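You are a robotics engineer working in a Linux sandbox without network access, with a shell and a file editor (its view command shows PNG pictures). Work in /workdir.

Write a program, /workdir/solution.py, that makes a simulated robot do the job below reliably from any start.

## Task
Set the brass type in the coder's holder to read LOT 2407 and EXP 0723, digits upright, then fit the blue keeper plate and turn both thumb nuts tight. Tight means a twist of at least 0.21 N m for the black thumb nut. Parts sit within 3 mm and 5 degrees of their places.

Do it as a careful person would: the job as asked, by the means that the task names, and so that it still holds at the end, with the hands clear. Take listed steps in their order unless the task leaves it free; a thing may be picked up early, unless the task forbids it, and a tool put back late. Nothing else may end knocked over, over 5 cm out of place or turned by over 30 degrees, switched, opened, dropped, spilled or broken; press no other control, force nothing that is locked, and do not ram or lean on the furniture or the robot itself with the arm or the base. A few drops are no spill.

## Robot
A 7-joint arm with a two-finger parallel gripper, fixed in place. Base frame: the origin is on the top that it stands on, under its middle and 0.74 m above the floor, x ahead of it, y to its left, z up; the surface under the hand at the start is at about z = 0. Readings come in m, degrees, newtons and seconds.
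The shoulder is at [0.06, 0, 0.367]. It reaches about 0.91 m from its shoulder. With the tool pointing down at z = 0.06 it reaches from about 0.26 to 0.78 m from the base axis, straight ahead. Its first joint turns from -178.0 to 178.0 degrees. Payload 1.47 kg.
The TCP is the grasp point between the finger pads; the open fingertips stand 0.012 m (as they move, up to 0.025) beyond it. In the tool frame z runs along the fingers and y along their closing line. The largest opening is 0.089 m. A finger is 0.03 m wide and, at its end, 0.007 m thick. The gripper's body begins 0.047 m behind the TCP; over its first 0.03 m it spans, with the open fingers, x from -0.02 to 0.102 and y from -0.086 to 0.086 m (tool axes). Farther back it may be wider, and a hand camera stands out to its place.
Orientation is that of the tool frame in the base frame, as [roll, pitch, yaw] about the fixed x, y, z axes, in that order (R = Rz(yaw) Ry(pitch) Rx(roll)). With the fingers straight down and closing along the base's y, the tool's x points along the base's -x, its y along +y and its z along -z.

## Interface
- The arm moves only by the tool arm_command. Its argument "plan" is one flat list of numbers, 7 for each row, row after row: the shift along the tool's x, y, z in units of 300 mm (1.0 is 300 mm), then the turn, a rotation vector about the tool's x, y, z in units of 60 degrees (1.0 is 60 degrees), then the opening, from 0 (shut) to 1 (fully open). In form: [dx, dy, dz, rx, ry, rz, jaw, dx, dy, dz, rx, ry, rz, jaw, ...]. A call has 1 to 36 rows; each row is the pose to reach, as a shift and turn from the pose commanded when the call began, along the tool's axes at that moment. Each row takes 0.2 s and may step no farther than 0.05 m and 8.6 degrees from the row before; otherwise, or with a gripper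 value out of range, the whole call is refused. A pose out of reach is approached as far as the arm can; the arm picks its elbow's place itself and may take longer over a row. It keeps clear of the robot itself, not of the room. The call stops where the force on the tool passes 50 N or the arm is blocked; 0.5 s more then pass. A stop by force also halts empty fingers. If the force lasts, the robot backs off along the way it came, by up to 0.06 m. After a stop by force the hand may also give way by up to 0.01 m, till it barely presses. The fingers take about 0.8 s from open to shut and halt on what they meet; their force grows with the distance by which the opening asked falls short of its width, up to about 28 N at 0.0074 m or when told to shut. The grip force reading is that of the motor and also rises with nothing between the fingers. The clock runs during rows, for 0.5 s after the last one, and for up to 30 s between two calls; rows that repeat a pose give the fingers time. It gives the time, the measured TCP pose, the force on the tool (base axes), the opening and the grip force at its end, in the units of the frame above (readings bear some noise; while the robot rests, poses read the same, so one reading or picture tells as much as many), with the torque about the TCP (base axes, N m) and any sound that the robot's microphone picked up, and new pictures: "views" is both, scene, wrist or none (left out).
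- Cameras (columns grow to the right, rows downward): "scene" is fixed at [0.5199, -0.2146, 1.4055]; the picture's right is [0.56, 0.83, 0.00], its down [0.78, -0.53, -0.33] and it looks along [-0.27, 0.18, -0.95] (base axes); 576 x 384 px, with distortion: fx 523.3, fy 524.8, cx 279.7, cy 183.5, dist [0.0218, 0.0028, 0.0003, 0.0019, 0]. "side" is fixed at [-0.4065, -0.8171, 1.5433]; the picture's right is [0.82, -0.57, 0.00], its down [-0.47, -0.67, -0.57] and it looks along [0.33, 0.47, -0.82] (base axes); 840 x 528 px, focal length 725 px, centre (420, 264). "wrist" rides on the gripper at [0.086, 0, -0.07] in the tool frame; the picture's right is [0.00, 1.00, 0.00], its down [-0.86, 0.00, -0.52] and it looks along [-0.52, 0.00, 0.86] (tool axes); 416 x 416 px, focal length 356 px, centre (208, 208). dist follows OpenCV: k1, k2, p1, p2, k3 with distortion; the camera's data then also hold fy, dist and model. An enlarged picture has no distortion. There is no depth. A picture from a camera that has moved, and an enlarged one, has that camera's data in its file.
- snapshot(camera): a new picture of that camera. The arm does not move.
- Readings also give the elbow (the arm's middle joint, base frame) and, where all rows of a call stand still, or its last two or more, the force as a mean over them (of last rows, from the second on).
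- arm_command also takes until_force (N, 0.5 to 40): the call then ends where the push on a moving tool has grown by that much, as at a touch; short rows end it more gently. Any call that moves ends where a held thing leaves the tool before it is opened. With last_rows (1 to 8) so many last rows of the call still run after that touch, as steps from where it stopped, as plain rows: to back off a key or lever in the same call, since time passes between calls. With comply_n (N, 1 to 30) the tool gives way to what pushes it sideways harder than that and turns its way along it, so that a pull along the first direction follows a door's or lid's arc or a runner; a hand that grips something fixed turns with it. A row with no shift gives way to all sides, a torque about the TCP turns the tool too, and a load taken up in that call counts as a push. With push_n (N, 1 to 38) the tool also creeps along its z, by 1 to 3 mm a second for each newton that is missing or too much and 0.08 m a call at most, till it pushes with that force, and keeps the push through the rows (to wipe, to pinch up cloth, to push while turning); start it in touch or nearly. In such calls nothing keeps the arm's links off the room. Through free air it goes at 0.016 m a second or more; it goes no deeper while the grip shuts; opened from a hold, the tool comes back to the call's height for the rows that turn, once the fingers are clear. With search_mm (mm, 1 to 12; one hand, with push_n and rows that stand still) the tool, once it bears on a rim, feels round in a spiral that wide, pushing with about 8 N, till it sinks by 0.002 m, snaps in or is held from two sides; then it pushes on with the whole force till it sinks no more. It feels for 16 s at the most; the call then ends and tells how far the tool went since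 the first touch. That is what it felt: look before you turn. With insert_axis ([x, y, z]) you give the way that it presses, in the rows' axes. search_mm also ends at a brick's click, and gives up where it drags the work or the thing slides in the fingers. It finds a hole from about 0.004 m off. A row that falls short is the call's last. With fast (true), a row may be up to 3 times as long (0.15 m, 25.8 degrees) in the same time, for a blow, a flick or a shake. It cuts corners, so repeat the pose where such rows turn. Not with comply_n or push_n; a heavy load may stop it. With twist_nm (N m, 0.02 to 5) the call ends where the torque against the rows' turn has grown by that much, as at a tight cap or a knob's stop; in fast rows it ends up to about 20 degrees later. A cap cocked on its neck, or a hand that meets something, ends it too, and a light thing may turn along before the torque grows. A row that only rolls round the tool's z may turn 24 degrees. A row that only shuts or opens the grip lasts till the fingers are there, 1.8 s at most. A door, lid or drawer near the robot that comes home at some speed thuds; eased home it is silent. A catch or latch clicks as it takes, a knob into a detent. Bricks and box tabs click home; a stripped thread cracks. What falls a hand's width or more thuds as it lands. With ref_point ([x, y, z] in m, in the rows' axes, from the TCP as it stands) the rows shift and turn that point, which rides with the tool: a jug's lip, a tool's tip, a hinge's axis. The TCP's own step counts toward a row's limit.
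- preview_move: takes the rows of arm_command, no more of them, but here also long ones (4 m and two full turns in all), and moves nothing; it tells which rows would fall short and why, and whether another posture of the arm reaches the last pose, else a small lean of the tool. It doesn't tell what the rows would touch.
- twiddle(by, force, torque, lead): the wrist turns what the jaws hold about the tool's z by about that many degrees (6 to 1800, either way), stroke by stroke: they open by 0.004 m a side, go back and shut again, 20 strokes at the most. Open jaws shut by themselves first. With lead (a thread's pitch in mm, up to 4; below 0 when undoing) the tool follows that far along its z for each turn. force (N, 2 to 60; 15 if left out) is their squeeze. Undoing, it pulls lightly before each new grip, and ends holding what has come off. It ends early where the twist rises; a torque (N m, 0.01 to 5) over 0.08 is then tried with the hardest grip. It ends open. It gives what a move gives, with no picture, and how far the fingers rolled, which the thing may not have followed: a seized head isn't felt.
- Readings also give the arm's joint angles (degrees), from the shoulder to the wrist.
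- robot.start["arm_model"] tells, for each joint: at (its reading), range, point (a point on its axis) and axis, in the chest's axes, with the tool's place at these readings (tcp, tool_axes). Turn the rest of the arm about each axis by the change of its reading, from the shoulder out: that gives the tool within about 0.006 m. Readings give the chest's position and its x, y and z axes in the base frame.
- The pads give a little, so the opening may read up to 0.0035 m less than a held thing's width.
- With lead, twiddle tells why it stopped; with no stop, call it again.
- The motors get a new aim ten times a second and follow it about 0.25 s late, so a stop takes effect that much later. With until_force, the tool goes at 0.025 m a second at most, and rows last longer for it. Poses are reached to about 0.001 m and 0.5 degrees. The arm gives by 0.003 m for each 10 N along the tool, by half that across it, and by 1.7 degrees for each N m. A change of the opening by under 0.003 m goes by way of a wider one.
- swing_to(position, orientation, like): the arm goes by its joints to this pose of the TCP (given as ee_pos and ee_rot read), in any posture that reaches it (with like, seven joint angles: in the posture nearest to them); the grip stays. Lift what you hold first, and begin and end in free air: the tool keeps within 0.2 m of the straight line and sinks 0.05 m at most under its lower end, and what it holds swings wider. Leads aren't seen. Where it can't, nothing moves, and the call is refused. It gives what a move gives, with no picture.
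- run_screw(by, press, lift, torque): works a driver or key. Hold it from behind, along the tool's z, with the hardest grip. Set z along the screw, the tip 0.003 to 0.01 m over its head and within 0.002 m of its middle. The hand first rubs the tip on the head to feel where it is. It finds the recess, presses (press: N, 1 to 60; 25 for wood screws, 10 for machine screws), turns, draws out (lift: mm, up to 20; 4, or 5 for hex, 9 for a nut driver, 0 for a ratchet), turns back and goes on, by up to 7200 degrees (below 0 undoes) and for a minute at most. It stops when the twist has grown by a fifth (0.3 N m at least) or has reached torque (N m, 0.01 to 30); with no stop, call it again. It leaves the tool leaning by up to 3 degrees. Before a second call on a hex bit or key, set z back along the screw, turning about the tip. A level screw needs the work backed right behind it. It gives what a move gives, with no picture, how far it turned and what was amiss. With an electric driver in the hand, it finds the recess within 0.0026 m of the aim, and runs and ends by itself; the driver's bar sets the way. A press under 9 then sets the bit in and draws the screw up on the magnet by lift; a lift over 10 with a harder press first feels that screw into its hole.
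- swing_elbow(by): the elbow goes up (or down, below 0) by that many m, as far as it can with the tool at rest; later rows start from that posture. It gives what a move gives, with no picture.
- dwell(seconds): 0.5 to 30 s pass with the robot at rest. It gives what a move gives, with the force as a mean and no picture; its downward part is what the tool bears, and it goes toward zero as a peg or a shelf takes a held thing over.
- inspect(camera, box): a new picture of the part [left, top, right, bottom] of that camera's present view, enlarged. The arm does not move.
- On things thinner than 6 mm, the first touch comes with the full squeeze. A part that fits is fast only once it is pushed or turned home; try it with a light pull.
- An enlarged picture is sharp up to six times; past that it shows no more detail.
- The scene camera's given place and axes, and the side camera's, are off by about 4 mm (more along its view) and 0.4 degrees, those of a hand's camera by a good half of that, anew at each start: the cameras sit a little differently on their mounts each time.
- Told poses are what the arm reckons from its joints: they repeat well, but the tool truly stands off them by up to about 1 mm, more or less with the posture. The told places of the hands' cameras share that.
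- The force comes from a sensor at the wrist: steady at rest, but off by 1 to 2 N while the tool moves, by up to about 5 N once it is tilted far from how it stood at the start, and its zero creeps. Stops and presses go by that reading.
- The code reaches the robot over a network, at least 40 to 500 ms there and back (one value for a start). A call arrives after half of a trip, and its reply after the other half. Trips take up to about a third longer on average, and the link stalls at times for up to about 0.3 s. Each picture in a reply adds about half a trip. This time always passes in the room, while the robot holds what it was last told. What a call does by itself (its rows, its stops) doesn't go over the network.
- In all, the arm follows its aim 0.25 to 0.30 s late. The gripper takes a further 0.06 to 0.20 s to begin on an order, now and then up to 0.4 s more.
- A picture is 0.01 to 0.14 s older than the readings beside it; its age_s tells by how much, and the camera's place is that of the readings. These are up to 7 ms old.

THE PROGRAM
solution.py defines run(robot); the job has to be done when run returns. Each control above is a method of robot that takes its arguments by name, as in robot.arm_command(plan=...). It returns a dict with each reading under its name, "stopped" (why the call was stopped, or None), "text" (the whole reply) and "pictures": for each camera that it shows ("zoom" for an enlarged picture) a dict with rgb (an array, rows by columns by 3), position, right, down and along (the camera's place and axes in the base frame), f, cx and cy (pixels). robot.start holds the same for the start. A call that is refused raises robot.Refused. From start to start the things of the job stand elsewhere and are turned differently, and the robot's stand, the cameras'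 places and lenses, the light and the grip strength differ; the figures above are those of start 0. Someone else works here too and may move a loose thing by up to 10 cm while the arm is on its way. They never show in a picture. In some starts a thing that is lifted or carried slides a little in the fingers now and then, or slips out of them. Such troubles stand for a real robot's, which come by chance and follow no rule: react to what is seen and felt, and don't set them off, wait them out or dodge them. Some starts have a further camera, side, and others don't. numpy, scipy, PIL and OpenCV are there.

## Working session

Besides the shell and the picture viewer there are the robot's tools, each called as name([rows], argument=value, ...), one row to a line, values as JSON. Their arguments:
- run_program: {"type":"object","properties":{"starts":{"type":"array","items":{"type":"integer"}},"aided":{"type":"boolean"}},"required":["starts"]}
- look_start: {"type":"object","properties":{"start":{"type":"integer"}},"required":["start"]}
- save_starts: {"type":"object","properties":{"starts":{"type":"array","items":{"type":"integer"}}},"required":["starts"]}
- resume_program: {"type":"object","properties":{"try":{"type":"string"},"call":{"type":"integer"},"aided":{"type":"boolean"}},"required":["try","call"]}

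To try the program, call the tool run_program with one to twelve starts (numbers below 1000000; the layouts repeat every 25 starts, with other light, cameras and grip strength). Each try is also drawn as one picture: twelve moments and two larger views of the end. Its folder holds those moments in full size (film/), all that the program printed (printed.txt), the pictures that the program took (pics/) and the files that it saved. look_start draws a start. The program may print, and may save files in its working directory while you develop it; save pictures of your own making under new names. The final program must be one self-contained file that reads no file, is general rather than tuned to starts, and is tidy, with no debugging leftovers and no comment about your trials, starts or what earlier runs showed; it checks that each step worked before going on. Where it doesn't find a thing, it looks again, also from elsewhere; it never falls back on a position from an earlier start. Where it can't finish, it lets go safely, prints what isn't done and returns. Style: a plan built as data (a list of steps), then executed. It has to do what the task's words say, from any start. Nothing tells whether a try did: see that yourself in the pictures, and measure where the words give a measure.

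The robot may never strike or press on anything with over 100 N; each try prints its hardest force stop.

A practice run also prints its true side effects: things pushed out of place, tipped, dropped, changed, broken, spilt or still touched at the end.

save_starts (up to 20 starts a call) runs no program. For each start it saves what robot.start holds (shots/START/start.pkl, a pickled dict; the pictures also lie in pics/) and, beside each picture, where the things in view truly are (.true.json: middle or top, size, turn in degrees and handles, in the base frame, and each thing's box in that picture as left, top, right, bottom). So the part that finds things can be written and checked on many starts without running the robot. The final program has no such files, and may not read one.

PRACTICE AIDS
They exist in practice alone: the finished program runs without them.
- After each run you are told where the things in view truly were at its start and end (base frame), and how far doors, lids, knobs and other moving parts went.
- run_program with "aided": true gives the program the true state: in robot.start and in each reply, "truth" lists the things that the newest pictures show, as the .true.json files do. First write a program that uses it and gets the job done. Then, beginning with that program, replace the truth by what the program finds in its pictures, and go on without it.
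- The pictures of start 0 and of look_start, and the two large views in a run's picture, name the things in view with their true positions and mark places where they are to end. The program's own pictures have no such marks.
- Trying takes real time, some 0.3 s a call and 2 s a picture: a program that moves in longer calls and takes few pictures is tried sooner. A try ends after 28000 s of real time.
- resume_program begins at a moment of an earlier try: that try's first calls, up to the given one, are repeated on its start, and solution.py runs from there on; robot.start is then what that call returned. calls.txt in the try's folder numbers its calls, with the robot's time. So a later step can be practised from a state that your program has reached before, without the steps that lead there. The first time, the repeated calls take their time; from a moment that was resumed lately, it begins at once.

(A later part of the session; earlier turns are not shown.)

View /workdir/pics/m_scene_0.png

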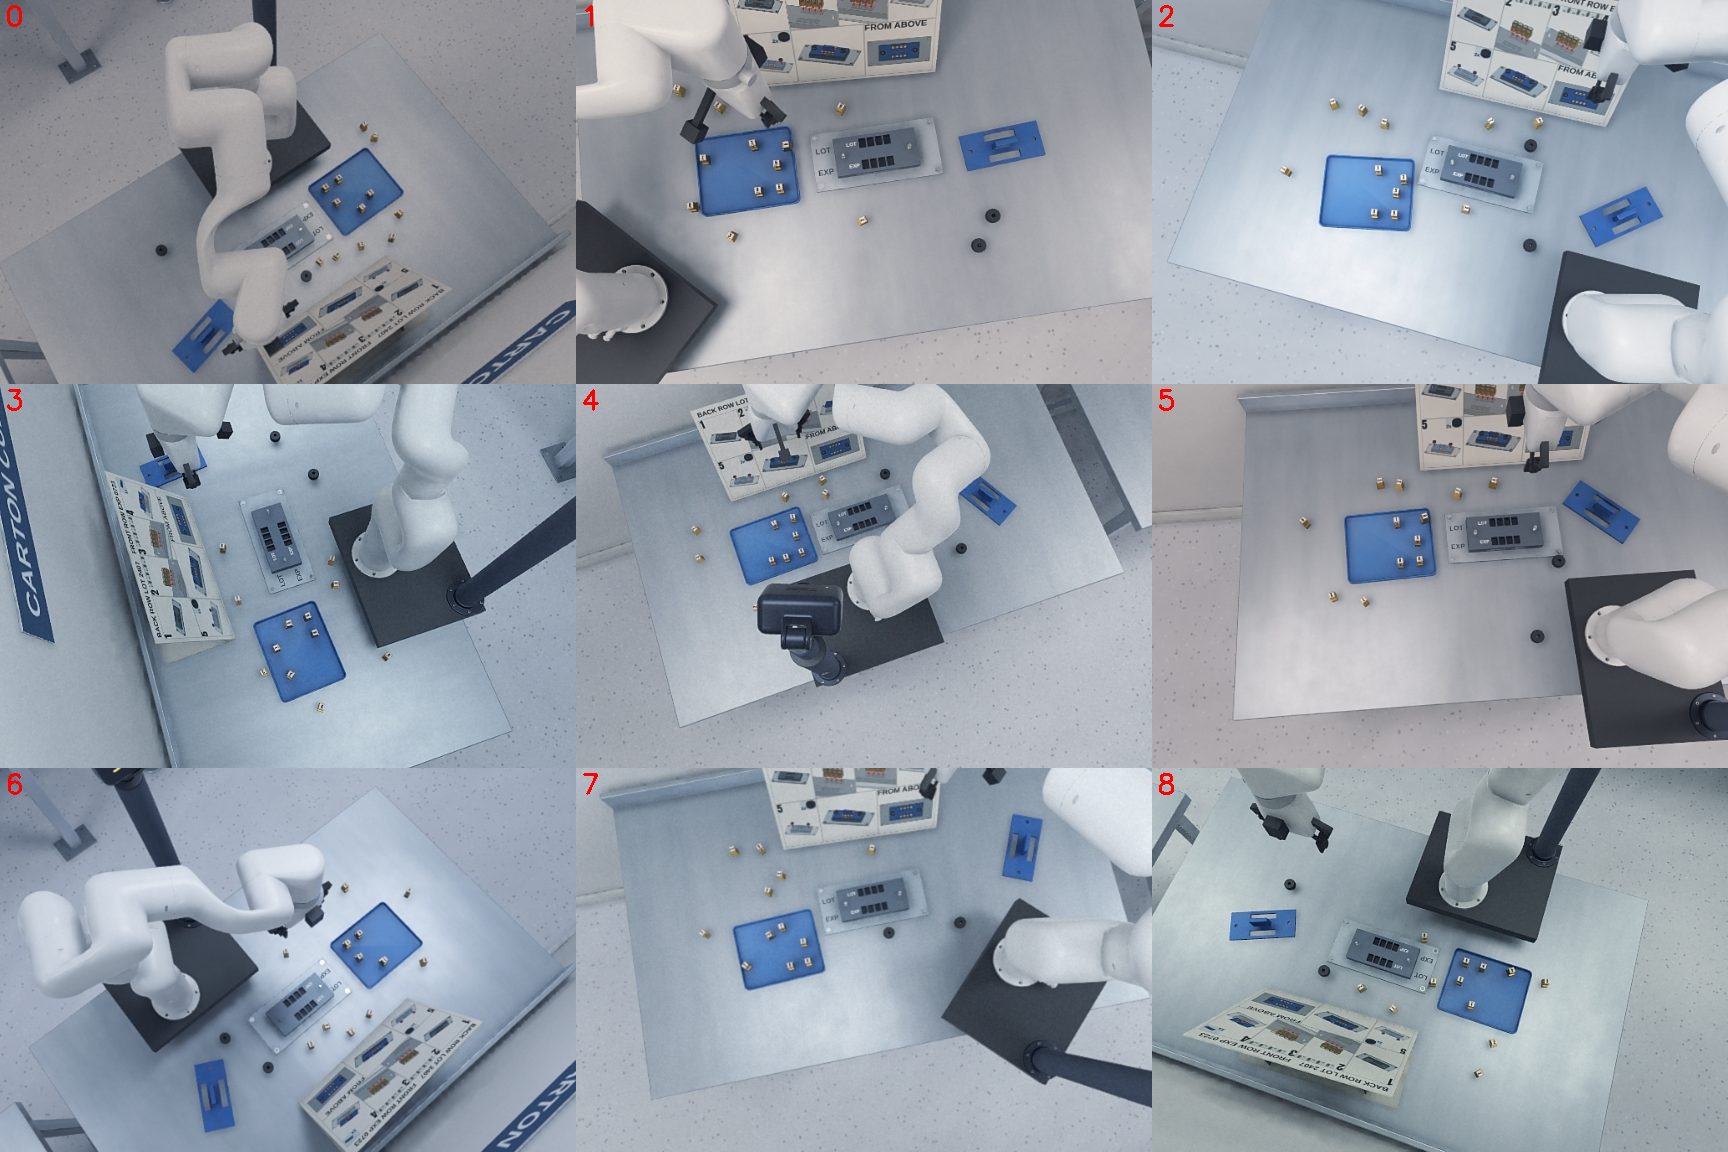

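View /workdir/pics/m_side_0.png

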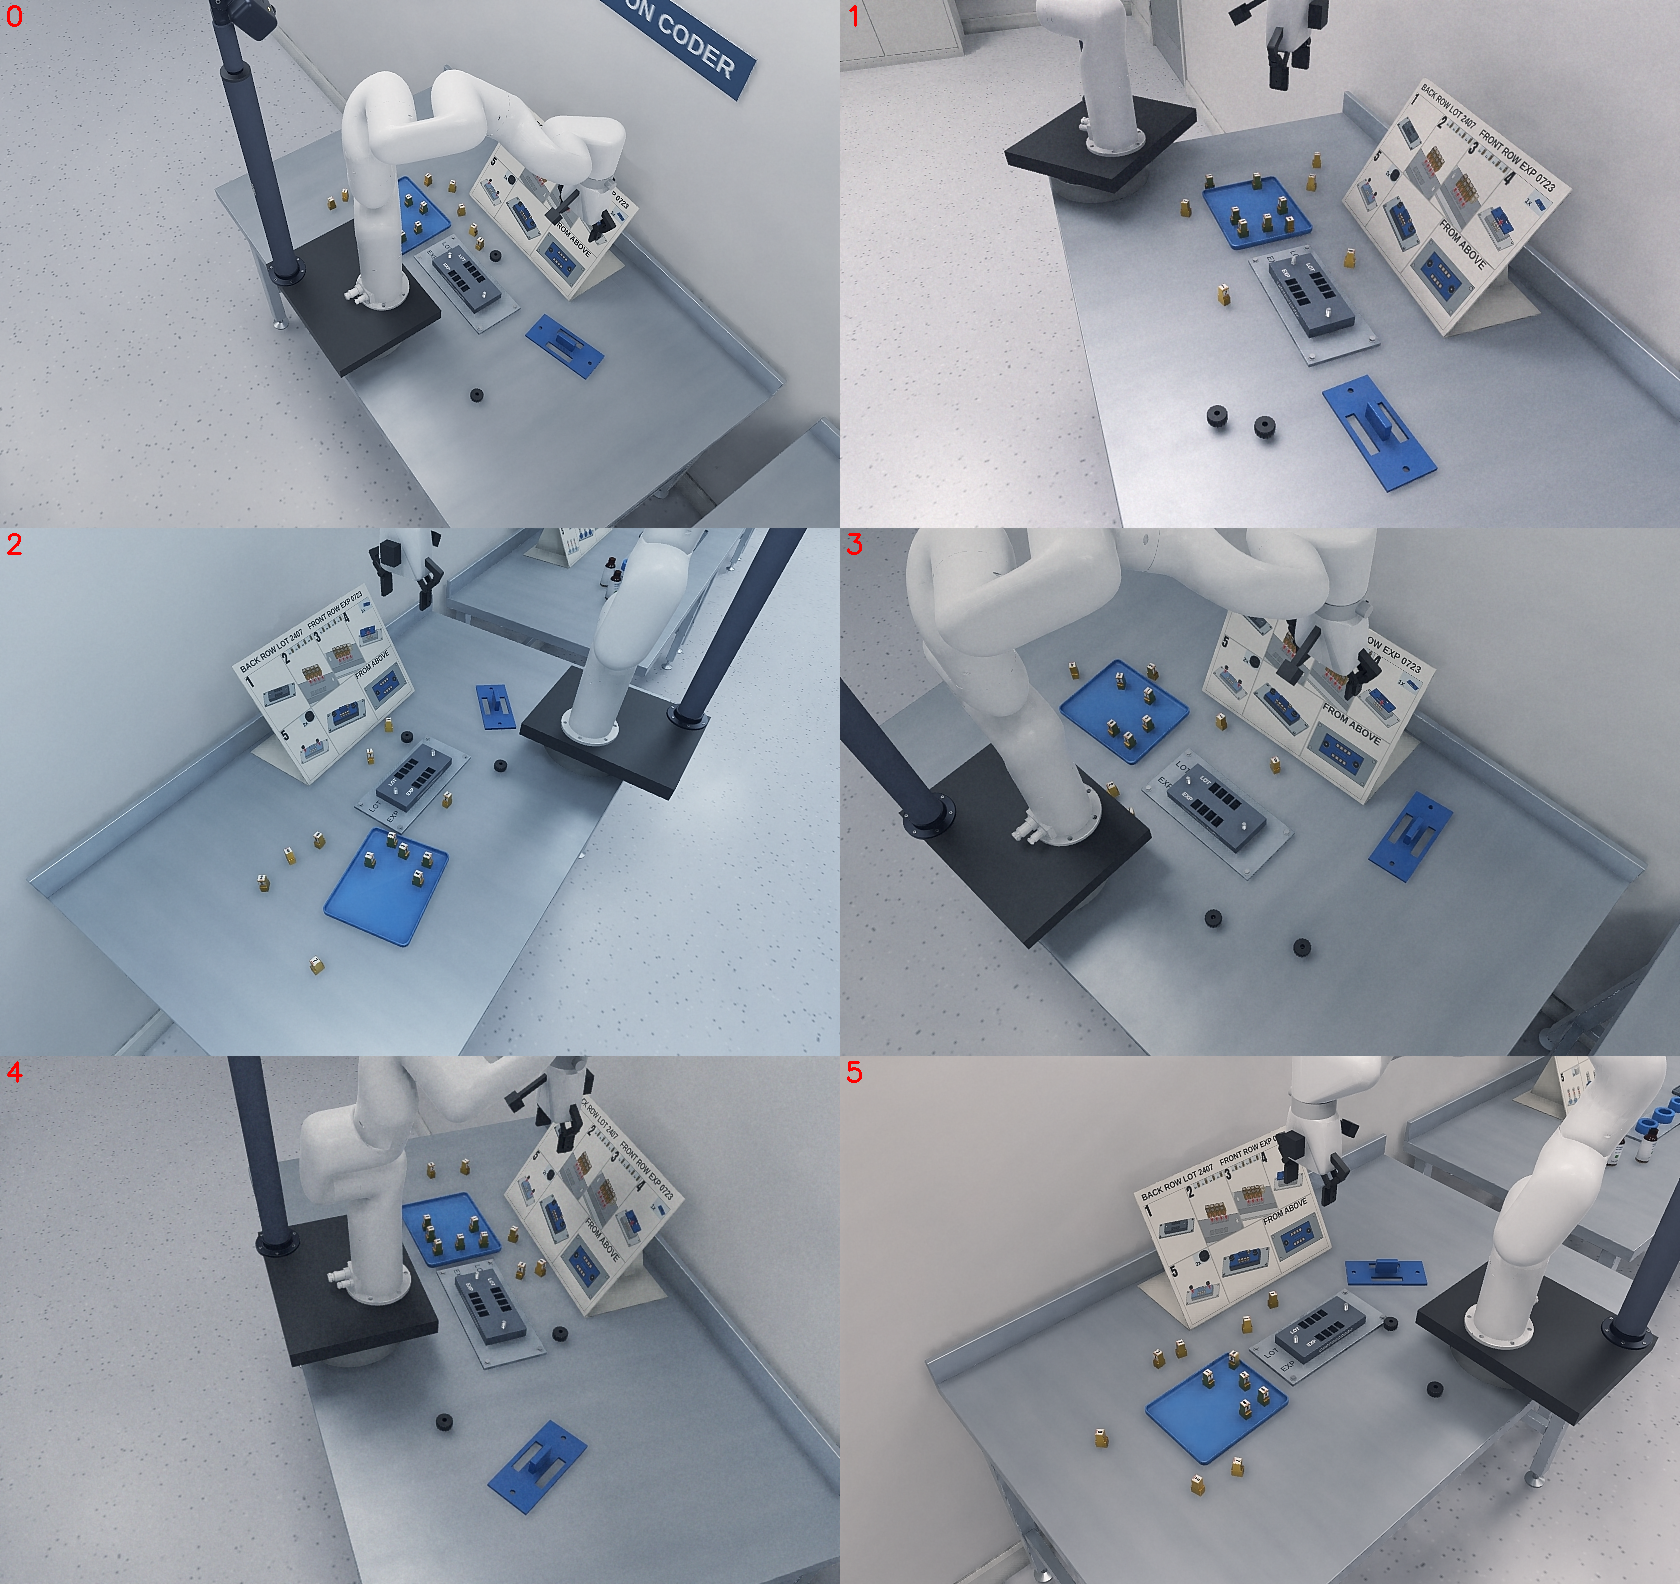

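View /workdir/pics/m_wrist_0.png

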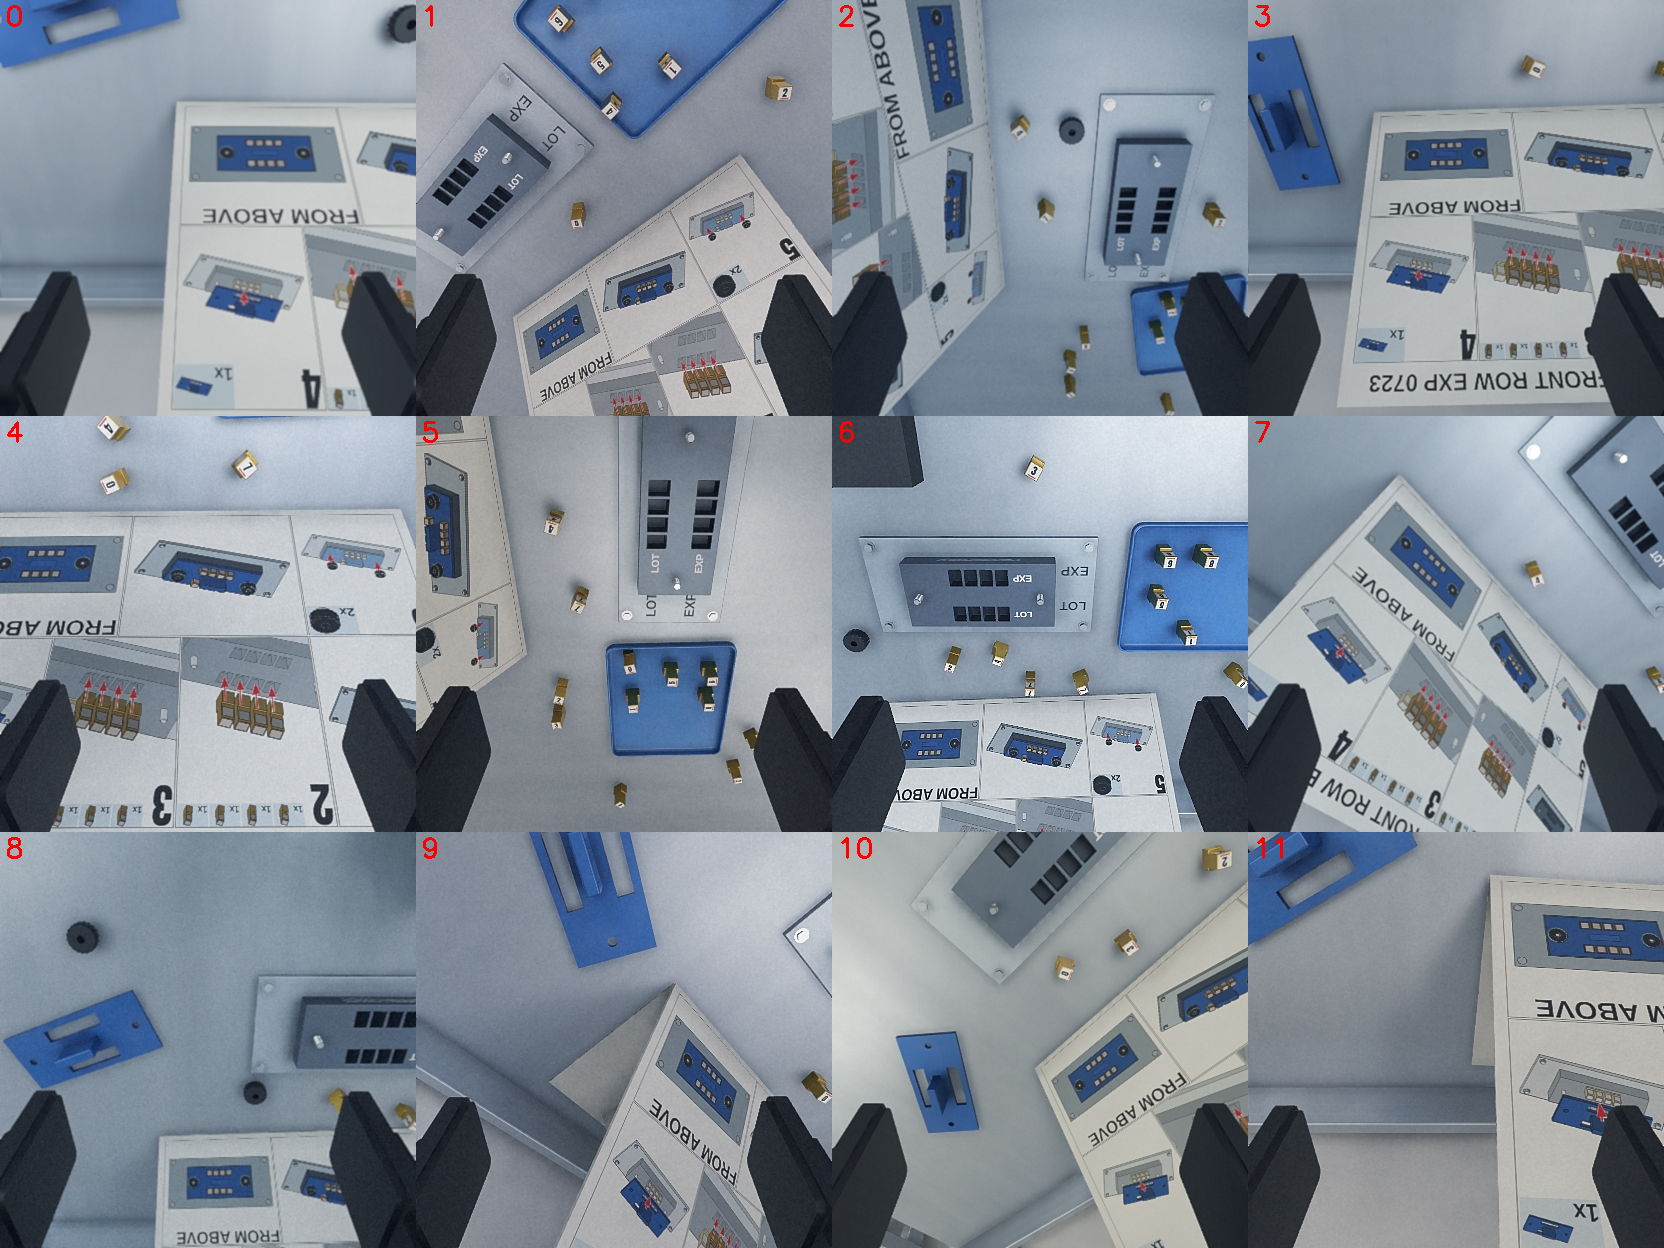

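```bash
cd /workdir; cat > solution.py <<'E'
import numpy as np
def run(robot):
    print(robot.start.keys())
    print(robot.start.get('truth'))
    r=robot.inspect(camera='side',box=[500,70,740,340])
    print(r['text']); print({k:(v if k!='rgb' else v.shape) for k,v in r['pictures']['zoom'].items()})
    r=robot.inspect(camera='side',box=[400,240,540,380])
    print({k:(v if k!='rgb' else v.shape) for k,v in r['pictures']['zoom'].items()})
    r=robot.inspect(camera='side',box=[470,370,610,500])
    r=robot.inspect(camera='side',box=[350,385,450,455])
    r=robot.inspect(camera='side',box=[370,175,470,250])
    r=robot.inspect(camera='scene',box=[230,105,380,205])
    print({k:(v if k!='rgb' else v.shape) for k,v in r['pictures']['zoom'].items()})
    r=robot.inspect(camera='wrist',box=[160,30,280,130])
    print({k:(v if k!='rgb' else v.shape) for k,v in r['pictures']['zoom'].items()})
    r=robot.inspect(camera='wrist',box=[330,60,400,130])
    print({k:(v if k!='rgb' else v.shape) for k,v in r['pictures']['zoom'].items()})
    r=robot.snapshot(camera='wrist')
    print(r)
E
```

```text
(no output)
```

run_program(starts=[1], aided=true)

```text
start 1: the program ran to its end; ended at 1 s after 9 calls; force stops 0; side effects: none; picture: runs/003_start1/film.png
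truly, at the start (base frame, m): brass number zero middle [0.255, 0.053, 0.018], turned -46.0 degrees; brass number zero middle [0.619, -0.072, 0.018], turned 99.0 degrees; brass number two middle [0.461, 0.146, 0.018], turned 95.0 degrees; brass number two middle [0.438, 0.244, 0.018], turned 111.0 degrees; brass number three middle [0.255, -0.055, 0.018], turned -81.0 degrees; brass number four middle [0.479, -0.029, 0.022], turned -135.0 degrees; brass number seven middle [0.351, 0.096, 0.022], turned 131.0 degrees; brass number seven middle [0.447, -0.259, 0.018], turned 63.0 degrees; blue keeper plate middle [0.765, -0.407, 0.02], turned 138.0 degrees; black thumb nut middle [0.621, -0.476, 0.01], turned -163.0 degrees; black thumb nut middle [0.551, -0.487, 0.01], turned -12.0 degrees; brass number five middle [0.434, -0.038, 0.022], turned -50.0 degrees; brass number one middle [0.438, 0.031, 0.022], turned -41.0 degrees; brass number six middle [0.397, -0.075, 0.022], turned -45.0 degrees; brass number eight middle [0.365, -0.042, 0.022], turned -47.0 degrees; blue type tray middle [0.385, 0.011, 0.007], turned -45.0 degrees
truly, at the end (base frame, m): brass number zero middle [0.255, 0.053, 0.018], turned -46.0 degrees; brass number zero middle [0.619, -0.072, 0.018], turned 99.0 degrees; brass number two middle [0.461, 0.146, 0.018], turned 95.0 degrees; brass number two middle [0.438, 0.244, 0.018], turned 111.0 degrees; brass number three middle [0.255, -0.055, 0.018], turned -81.0 degrees; brass number four middle [0.479, -0.029, 0.022], turned -135.0 degrees; brass number seven middle [0.351, 0.096, 0.022], turned 131.0 degrees; brass number seven middle [0.447, -0.259, 0.018], turned 63.0 degrees; blue keeper plate middle [0.765, -0.407, 0.02],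 turned 138.0 degrees; black thumb nut middle [0.621, -0.476, 0.01], turned -163.0 degrees; black thumb nut middle [0.551, -0.487, 0.01], turned -12.0 degrees; brass number five middle [0.434, -0.038, 0.022], turned -50.0 degrees; brass number one middle [0.438, 0.031, 0.022], turned -41.0 degrees; brass number six middle [0.397, -0.075, 0.022], turned -45.0 degrees; brass number eight middle [0.365, -0.042, 0.022], turned -47.0 degrees; blue type tray middle [0.385, 0.011, 0.007], turned -45.0 degrees
 0.036]}, {'name': 'blue keeper plate', 'centre': [0.765, -0.407, 0.02], 'size': [0.176, 0.08, 0.04], 'yaw': 138.0, 'tilt': 0, 'foot_top_z': [0.0, 0.04]}, {'name': 'black thumb nut', 'centre': [0.621, -0.476, 0.01], 'size': [0.03, 0.03, 0.02], 'yaw': -163.0, 'tilt': 0, 'foot_top_z': [0.0, 0.021]}, {'name': 'black thumb nut', 'centre': [0.551, -0.487, 0.01], 'size': [0.03, 0.03, 0.02], 'yaw': -12.0, 'tilt': 0, 'foot_top_z': [0.0, 0.021]}, {'name': 'brass number five', 'centre': [0.434, -0.038, 0.022], 'size': [0.014, 0.02, 0.036], 'yaw': -50.0, 'tilt': 0, 'foot_top_z': [0.004, 0.04]}, {'name': 'brass number one', 'centre': [0.438, 0.031, 0.022], 'size': [0.014, 0.02, 0.036], 'yaw': -41.0, 'tilt': 0, 'foot_top_z': [0.004, 0.04]}, {'name': 'brass number six', 'centre': [0.397, -0.075, 0.022], 'size': [0.014, 0.02, 0.036], 'yaw': -45.0, 'tilt': 0, 'foot_top_z': [0.004, 0.04]}, {'name': 'brass number eight', 'centre': [0.365, -0.042, 0.022], 'size': [0.014, 0.02, 0.036], 'yaw': -47.0, 'tilt': 0, 'foot_top_z': [0.004, 0.04]}, {'name': 'blue type tray', 'centre': [0.385, 0.011, 0.007], 'size': [0.215, 0.175, 0.014], 'yaw': -45.0, 'tilt': 0, 'foot_top_z': [0.0, 0.014]}], 'pictures': {'wrist': {'position': array([ 0.3782, -0.0134,  0.4017]), 'right': array([-7.0e-04,  1.0e+00,  1.6e-03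]), 'down': array([ 8.559e-01, -2.000e-04,  5.172e-01]), 'along': array([ 0.5172,  0.0017, -0.8559]), 'f': 356.5, 'cx': 208.0, 'cy': 208.0, 'age_s': 0.037, 'rgb': array([[[147, 149, 158],
        [150, 152, 161],
        [148, 152, 161],
        ...,
        [137, 142, 152],
        [139, 143, 154],
        [136, 140, 151]],

       [[151, 151, 162],
        [150, 152, 161],
        [148, 152, 159],
        ...,
        [134, 139, 149],
        [138, 143, 153],
        [140, 144, 154]],

       [[151, 152, 162],
        [151, 154, 162],
        [149, 152, 158],
        ...,
        [131, 136, 147],
        [137, 141, 150],
        [139, 142, 150]],

       ...,

       [[ 10,  13,  21],
        [ 15,  19,  26],
        [ 12,  15,  23],
        ...,
        [ 31,  35,  42],
        [ 34,  37,  44],
        [ 36,  39,  46]],

       [[ 12,  13,  22],
        [ 14,  16,  23],
        [ 11,  13,  21],
        ...,
        [ 33,  35,  43],
        [ 32,  34,  42],
        [ 34,  34,  43]],

       [[ 11,  13,  18],
        [ 10,  13,  16],
        [ 11,  13,  20],
        ...,
        [ 31,  32,  40],
        [ 31,  33,  41],
        [ 32,  34,  43]]], shape=(416, 416, 3), dtype=uint8)}}}
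```

look_start(start=16)

```text
time_s: 0.0
ee_pos: [0.4041, -0.2263, 0.337]
ee_rot: [-179.9, 0.1, -180.0]
ft_force: [0.0, 0.0, 0.0]
torque: [0.0, 0.0, 0.0]
gripper_width: 0.0887
grip_force: 0.1
joint angles: [-40.2, -11.4, 6.4, 127.4, 1.4, 63.9, 145.5]
elbow: [0.0578, 0.009, 0.6649]
chest position: [0.0, -0.0001, 0.367]
chest axes: [[1.0, 0.0002, 0.0], [-0.0002, 1.0, 0.0], [0.0, 0.0, 1.0]]
pictures: runs/004_start16/pics/000_scene.png, runs/004_start16/pics/000_wrist.png, runs/004_start16/pics/000_side.png
```

```bash
cd /workdir; ls -R runs/003_start1; cat runs/003_start1/calls.txt; cut -c1-700 runs/003_start1/printed.txt | head -40
```

```text
runs/003_start1:
calls.txt
film
film.png
pics
printed.txt
solution.py

runs/003_start1/film:
00_0s.png
01_0s.png
02_0s.png
03_0s.png
04_0s.png
05_0s.png
06_1s.png
07_1s.png
08_1s.png
09_1s.png
10_1s.png
11_1s.png

runs/003_start1/pics:
000_scene.json
000_scene.png
000_side.json
000_side.png
000_wrist.json
000_wrist.png
001_zoom.json
001_zoom.png
002_zoom.json
002_zoom.png
003_zoom.json
003_zoom.png
004_zoom.json
004_zoom.png
005_zoom.json
005_zoom.png
006_zoom.json
006_zoom.png
007_zoom.json
007_zoom.png
008_zoom.json
008_zoom.png
009_wrist.json
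009_wrist.png
1 0.1 s inspect
2 0.2 s inspect
3 0.3 s inspect
4 0.4 s inspect
5 0.6 s inspect
6 0.7 s inspect
7 0.8 s inspect
8 0.9 s inspect
9 1.0 s snapshot
dict_keys(['stopped', 'text', 'time_s', 'ee_pos', 'ee_rot', 'ft_force', 'torque', 'gripper_width', 'grip_force', 'joint angles', 'elbow', 'chest position', 'chest axes', 'truth', 'pictures', 'arm_model'])
[{'name': 'brass number zero', 'centre': [0.255, 0.053, 0.018], 'size': [0.014, 0.02, 0.036], 'yaw': -46.0, 'tilt': 0, 'foot_top_z': [0.0, 0.036]}, {'name': 'brass number zero', 'centre': [0.619, -0.072, 0.018], 'size': [0.014, 0.02, 0.036], 'yaw': 99.0, 'tilt': 0, 'foot_top_z': [0.0, 0.036]}, {'name': 'brass number two', 'centre': [0.461, 0.146, 0.018], 'size': [0.014, 0.02, 0.036], 'yaw': 95.0, 'tilt': 0, 'foot_top_z': [0.0, 0.036]}, {'name': 'brass number two', 'centre': [0.438, 0.244, 0.018], 'size': [0.014, 0.02, 0.036], 'yaw': 111.0, 'tilt': 0, 'foot_top_z': [0.0, 0.036]}, {'name': 'brass number three', 'centre': [0.255, -0.055, 0.018], 'size': [0.014, 0.02, 0.036], 'yaw': -81.0, 'tilt
1.96 times; it has an f, cx and cy of its own
{'position': array([ 0.8178, -0.9354,  0.7285]), 'right': array([0.9136, 0.4065, 0.    ]), 'down': array([ 0.262 , -0.5887, -0.7647]), 'along': array([-0.3109,  0.6987, -0.6444]), 'f': 1167.9, 'cx': 28.9, 'cy': 379.4, 'age_s': 0.043, 'rgb': (528, 840, 3)}
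{'position': array([ 0.8178, -0.9354,  0.7285]), 'right': array([0.9136, 0.4065, 0.    ]), 'down': array([ 0.262 , -0.5887, -0.7647]), 'along': array([-0.3109,  0.6987, -0.6444]), 'f': 2252.4, 'cx': 231.4, 'cy': 90.5, 'age_s': 0.096, 'rgb': (528, 840, 3)}
{'position': array([ 0.3457, -0.3136,  1.1154]), 'right': array([ 0.5956, -0.8033,  0.    ]), 'down': array([-0.7915, -0.5868, -0.1709]), 'along': array([ 0.1373,  0.1018, -0.9853]), 'f': 1976.9, 'cx': 190.9, 'cy': 301.2, 'age_s': 0.071, 'rgb': (384, 576, 3)}
{'position': array([ 0.3782, -0.0134,  0.4017]), 'right': array([-8.0e-04,  1.0e+00,  1.7e-03]), 'down': array([ 8.559e-01, -2.000e-04,  5.172e-01]), 'along': array([ 0.5172,  0.0018, -0.8559]), 'f': 1235.8, 'cx': 166.4, 'cy': 651.7, 'age_s': 0.049, 'rgb': (416, 416, 3)}
{'position': array([ 0.3782, -0.0134,  0.4017]), 'right': array([-8.0e-04,  1.0e+00,  1.6e-03]), 'down': array([ 8.559e-01, -2.000e-04,  5.172e-01]), 'along': array([ 0.5172,  0.0018, -0.8559]), 'f': 2118.4, 'cx': -725.0, 'cy': 879.5, 'age_s': 0.027, 'rgb': (416, 416, 3)}
{'stopped': None, 'text': 'taken', 'taken': '', 'truth': [{'name': 'brass number zero', 'centre': [0.255, 0.053, 0.018], 'size': [0.014, 0.02, 0.036], 'yaw': -46.0, 'tilt': 0, 'foot_top_z': [0.0, 0.036]}, {'name': 'brass number zero', 'centre': [0.619, -0.072, 0.018], 'size': [0.014, 0.02, 0.036], 'yaw': 99.0, 'tilt': 0, 'foot_top_z': [0.0, 0.036]}, {'name': 'brass number two', 'centre': [0.461, 0.146, 0.018], 'size': [0.014, 0.02, 0.036], 'yaw': 95.0, 'tilt': 0, 'foot_top_z': [0.0, 0.036]}, {'name': 'brass number two', 'centre': [0.438, 0.244, 0.018], 'size': [0.014, 0.02, 0.036], 'yaw': 111.0, 'tilt': 0, 'foot_top_z': [0.0, 0.036]}, {'name': 'brass number three', 'centre': [0.255, -0.055, 
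        [150, 152, 161],
        [148, 152, 161],
        ...,
        [137, 142, 152],
        [139, 143, 154],
        [136, 140, 151]],

       [[151, 151, 162],
        [150, 152, 161],
        [148, 152, 159],
        ...,
        [134, 139, 149],
        [138, 143, 153],
        [140, 144, 154]],

       [[151, 152, 162],
        [151, 154, 162],
        [149, 152, 158],
        ...,
        [131, 136, 147],
        [137, 141, 150],
        [139, 142, 150]],

       ...,

       [[ 10,  13,  21],
        [ 15,  19,  26],
        [ 12,  15,  23],
        ...,
        [ 31,  35,  42],
        [ 34,  37,  44],
```

View /workdir/runs/004_start16/pics/000_side.png

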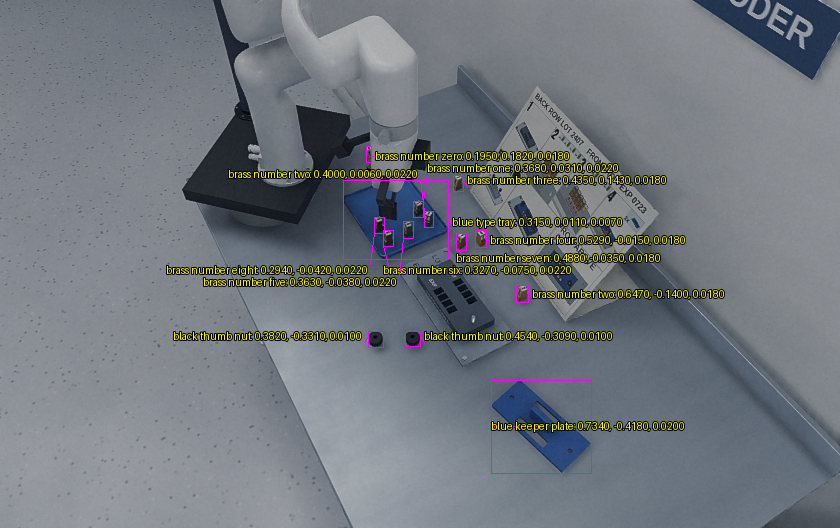

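View /workdir/runs/003_start1/pics/001_zoom.png

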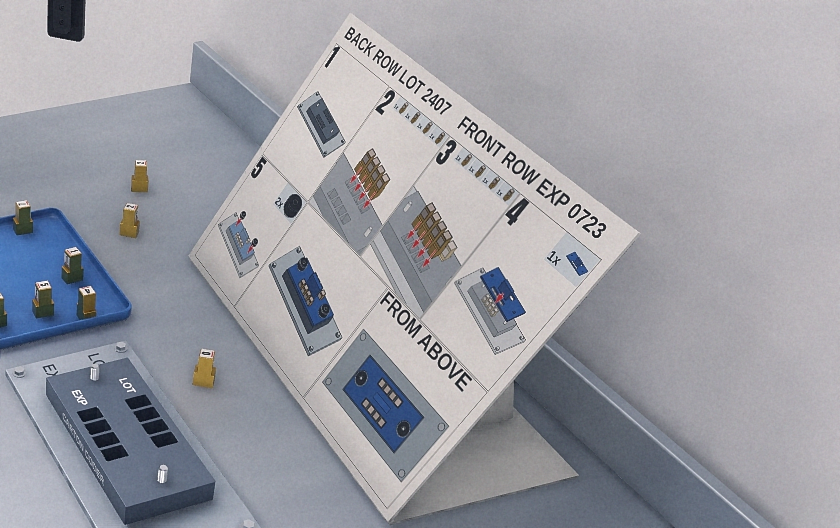

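```bash
cd /workdir; cat > tile.py <<'E'
import sys,numpy as np
from PIL import Image,ImageDraw
def tile(files,out,ncol,h=None,label=True):
    ims=[Image.open(f).convert('RGB') if isinstance(f,str) else Image.fromarray(f) for f in files]
    if h: ims=[i.resize((int(i.width*h/i.height),h),Image.LANCZOS) for i in ims]
    W=max(i.width for i in ims);H=max(i.height for i in ims)
    nr=(len(ims)+ncol-1)//ncol
    M=Image.new('RGB',(W*ncol,H*nr))
    for k,i in enumerate(ims):
        M.paste(i,((k%ncol)*W,(k//ncol)*H))
        if label and isinstance(files[k],str): ImageDraw.Draw(M).text(((k%ncol)*W+3,(k//ncol)*H+3),files[k].split('/')[-1],fill=(255,0,0))
    M.save(out)
if __name__=='__main__':
    tile(sys.argv[4:],sys.argv[1],int(sys.argv[2]),int(sys.argv[3]) or None)
E
python3 tile.py pics/t.png 2 0 runs/003_start1/pics/00[2-8]_zoom.png
```

```text
(no output)
```

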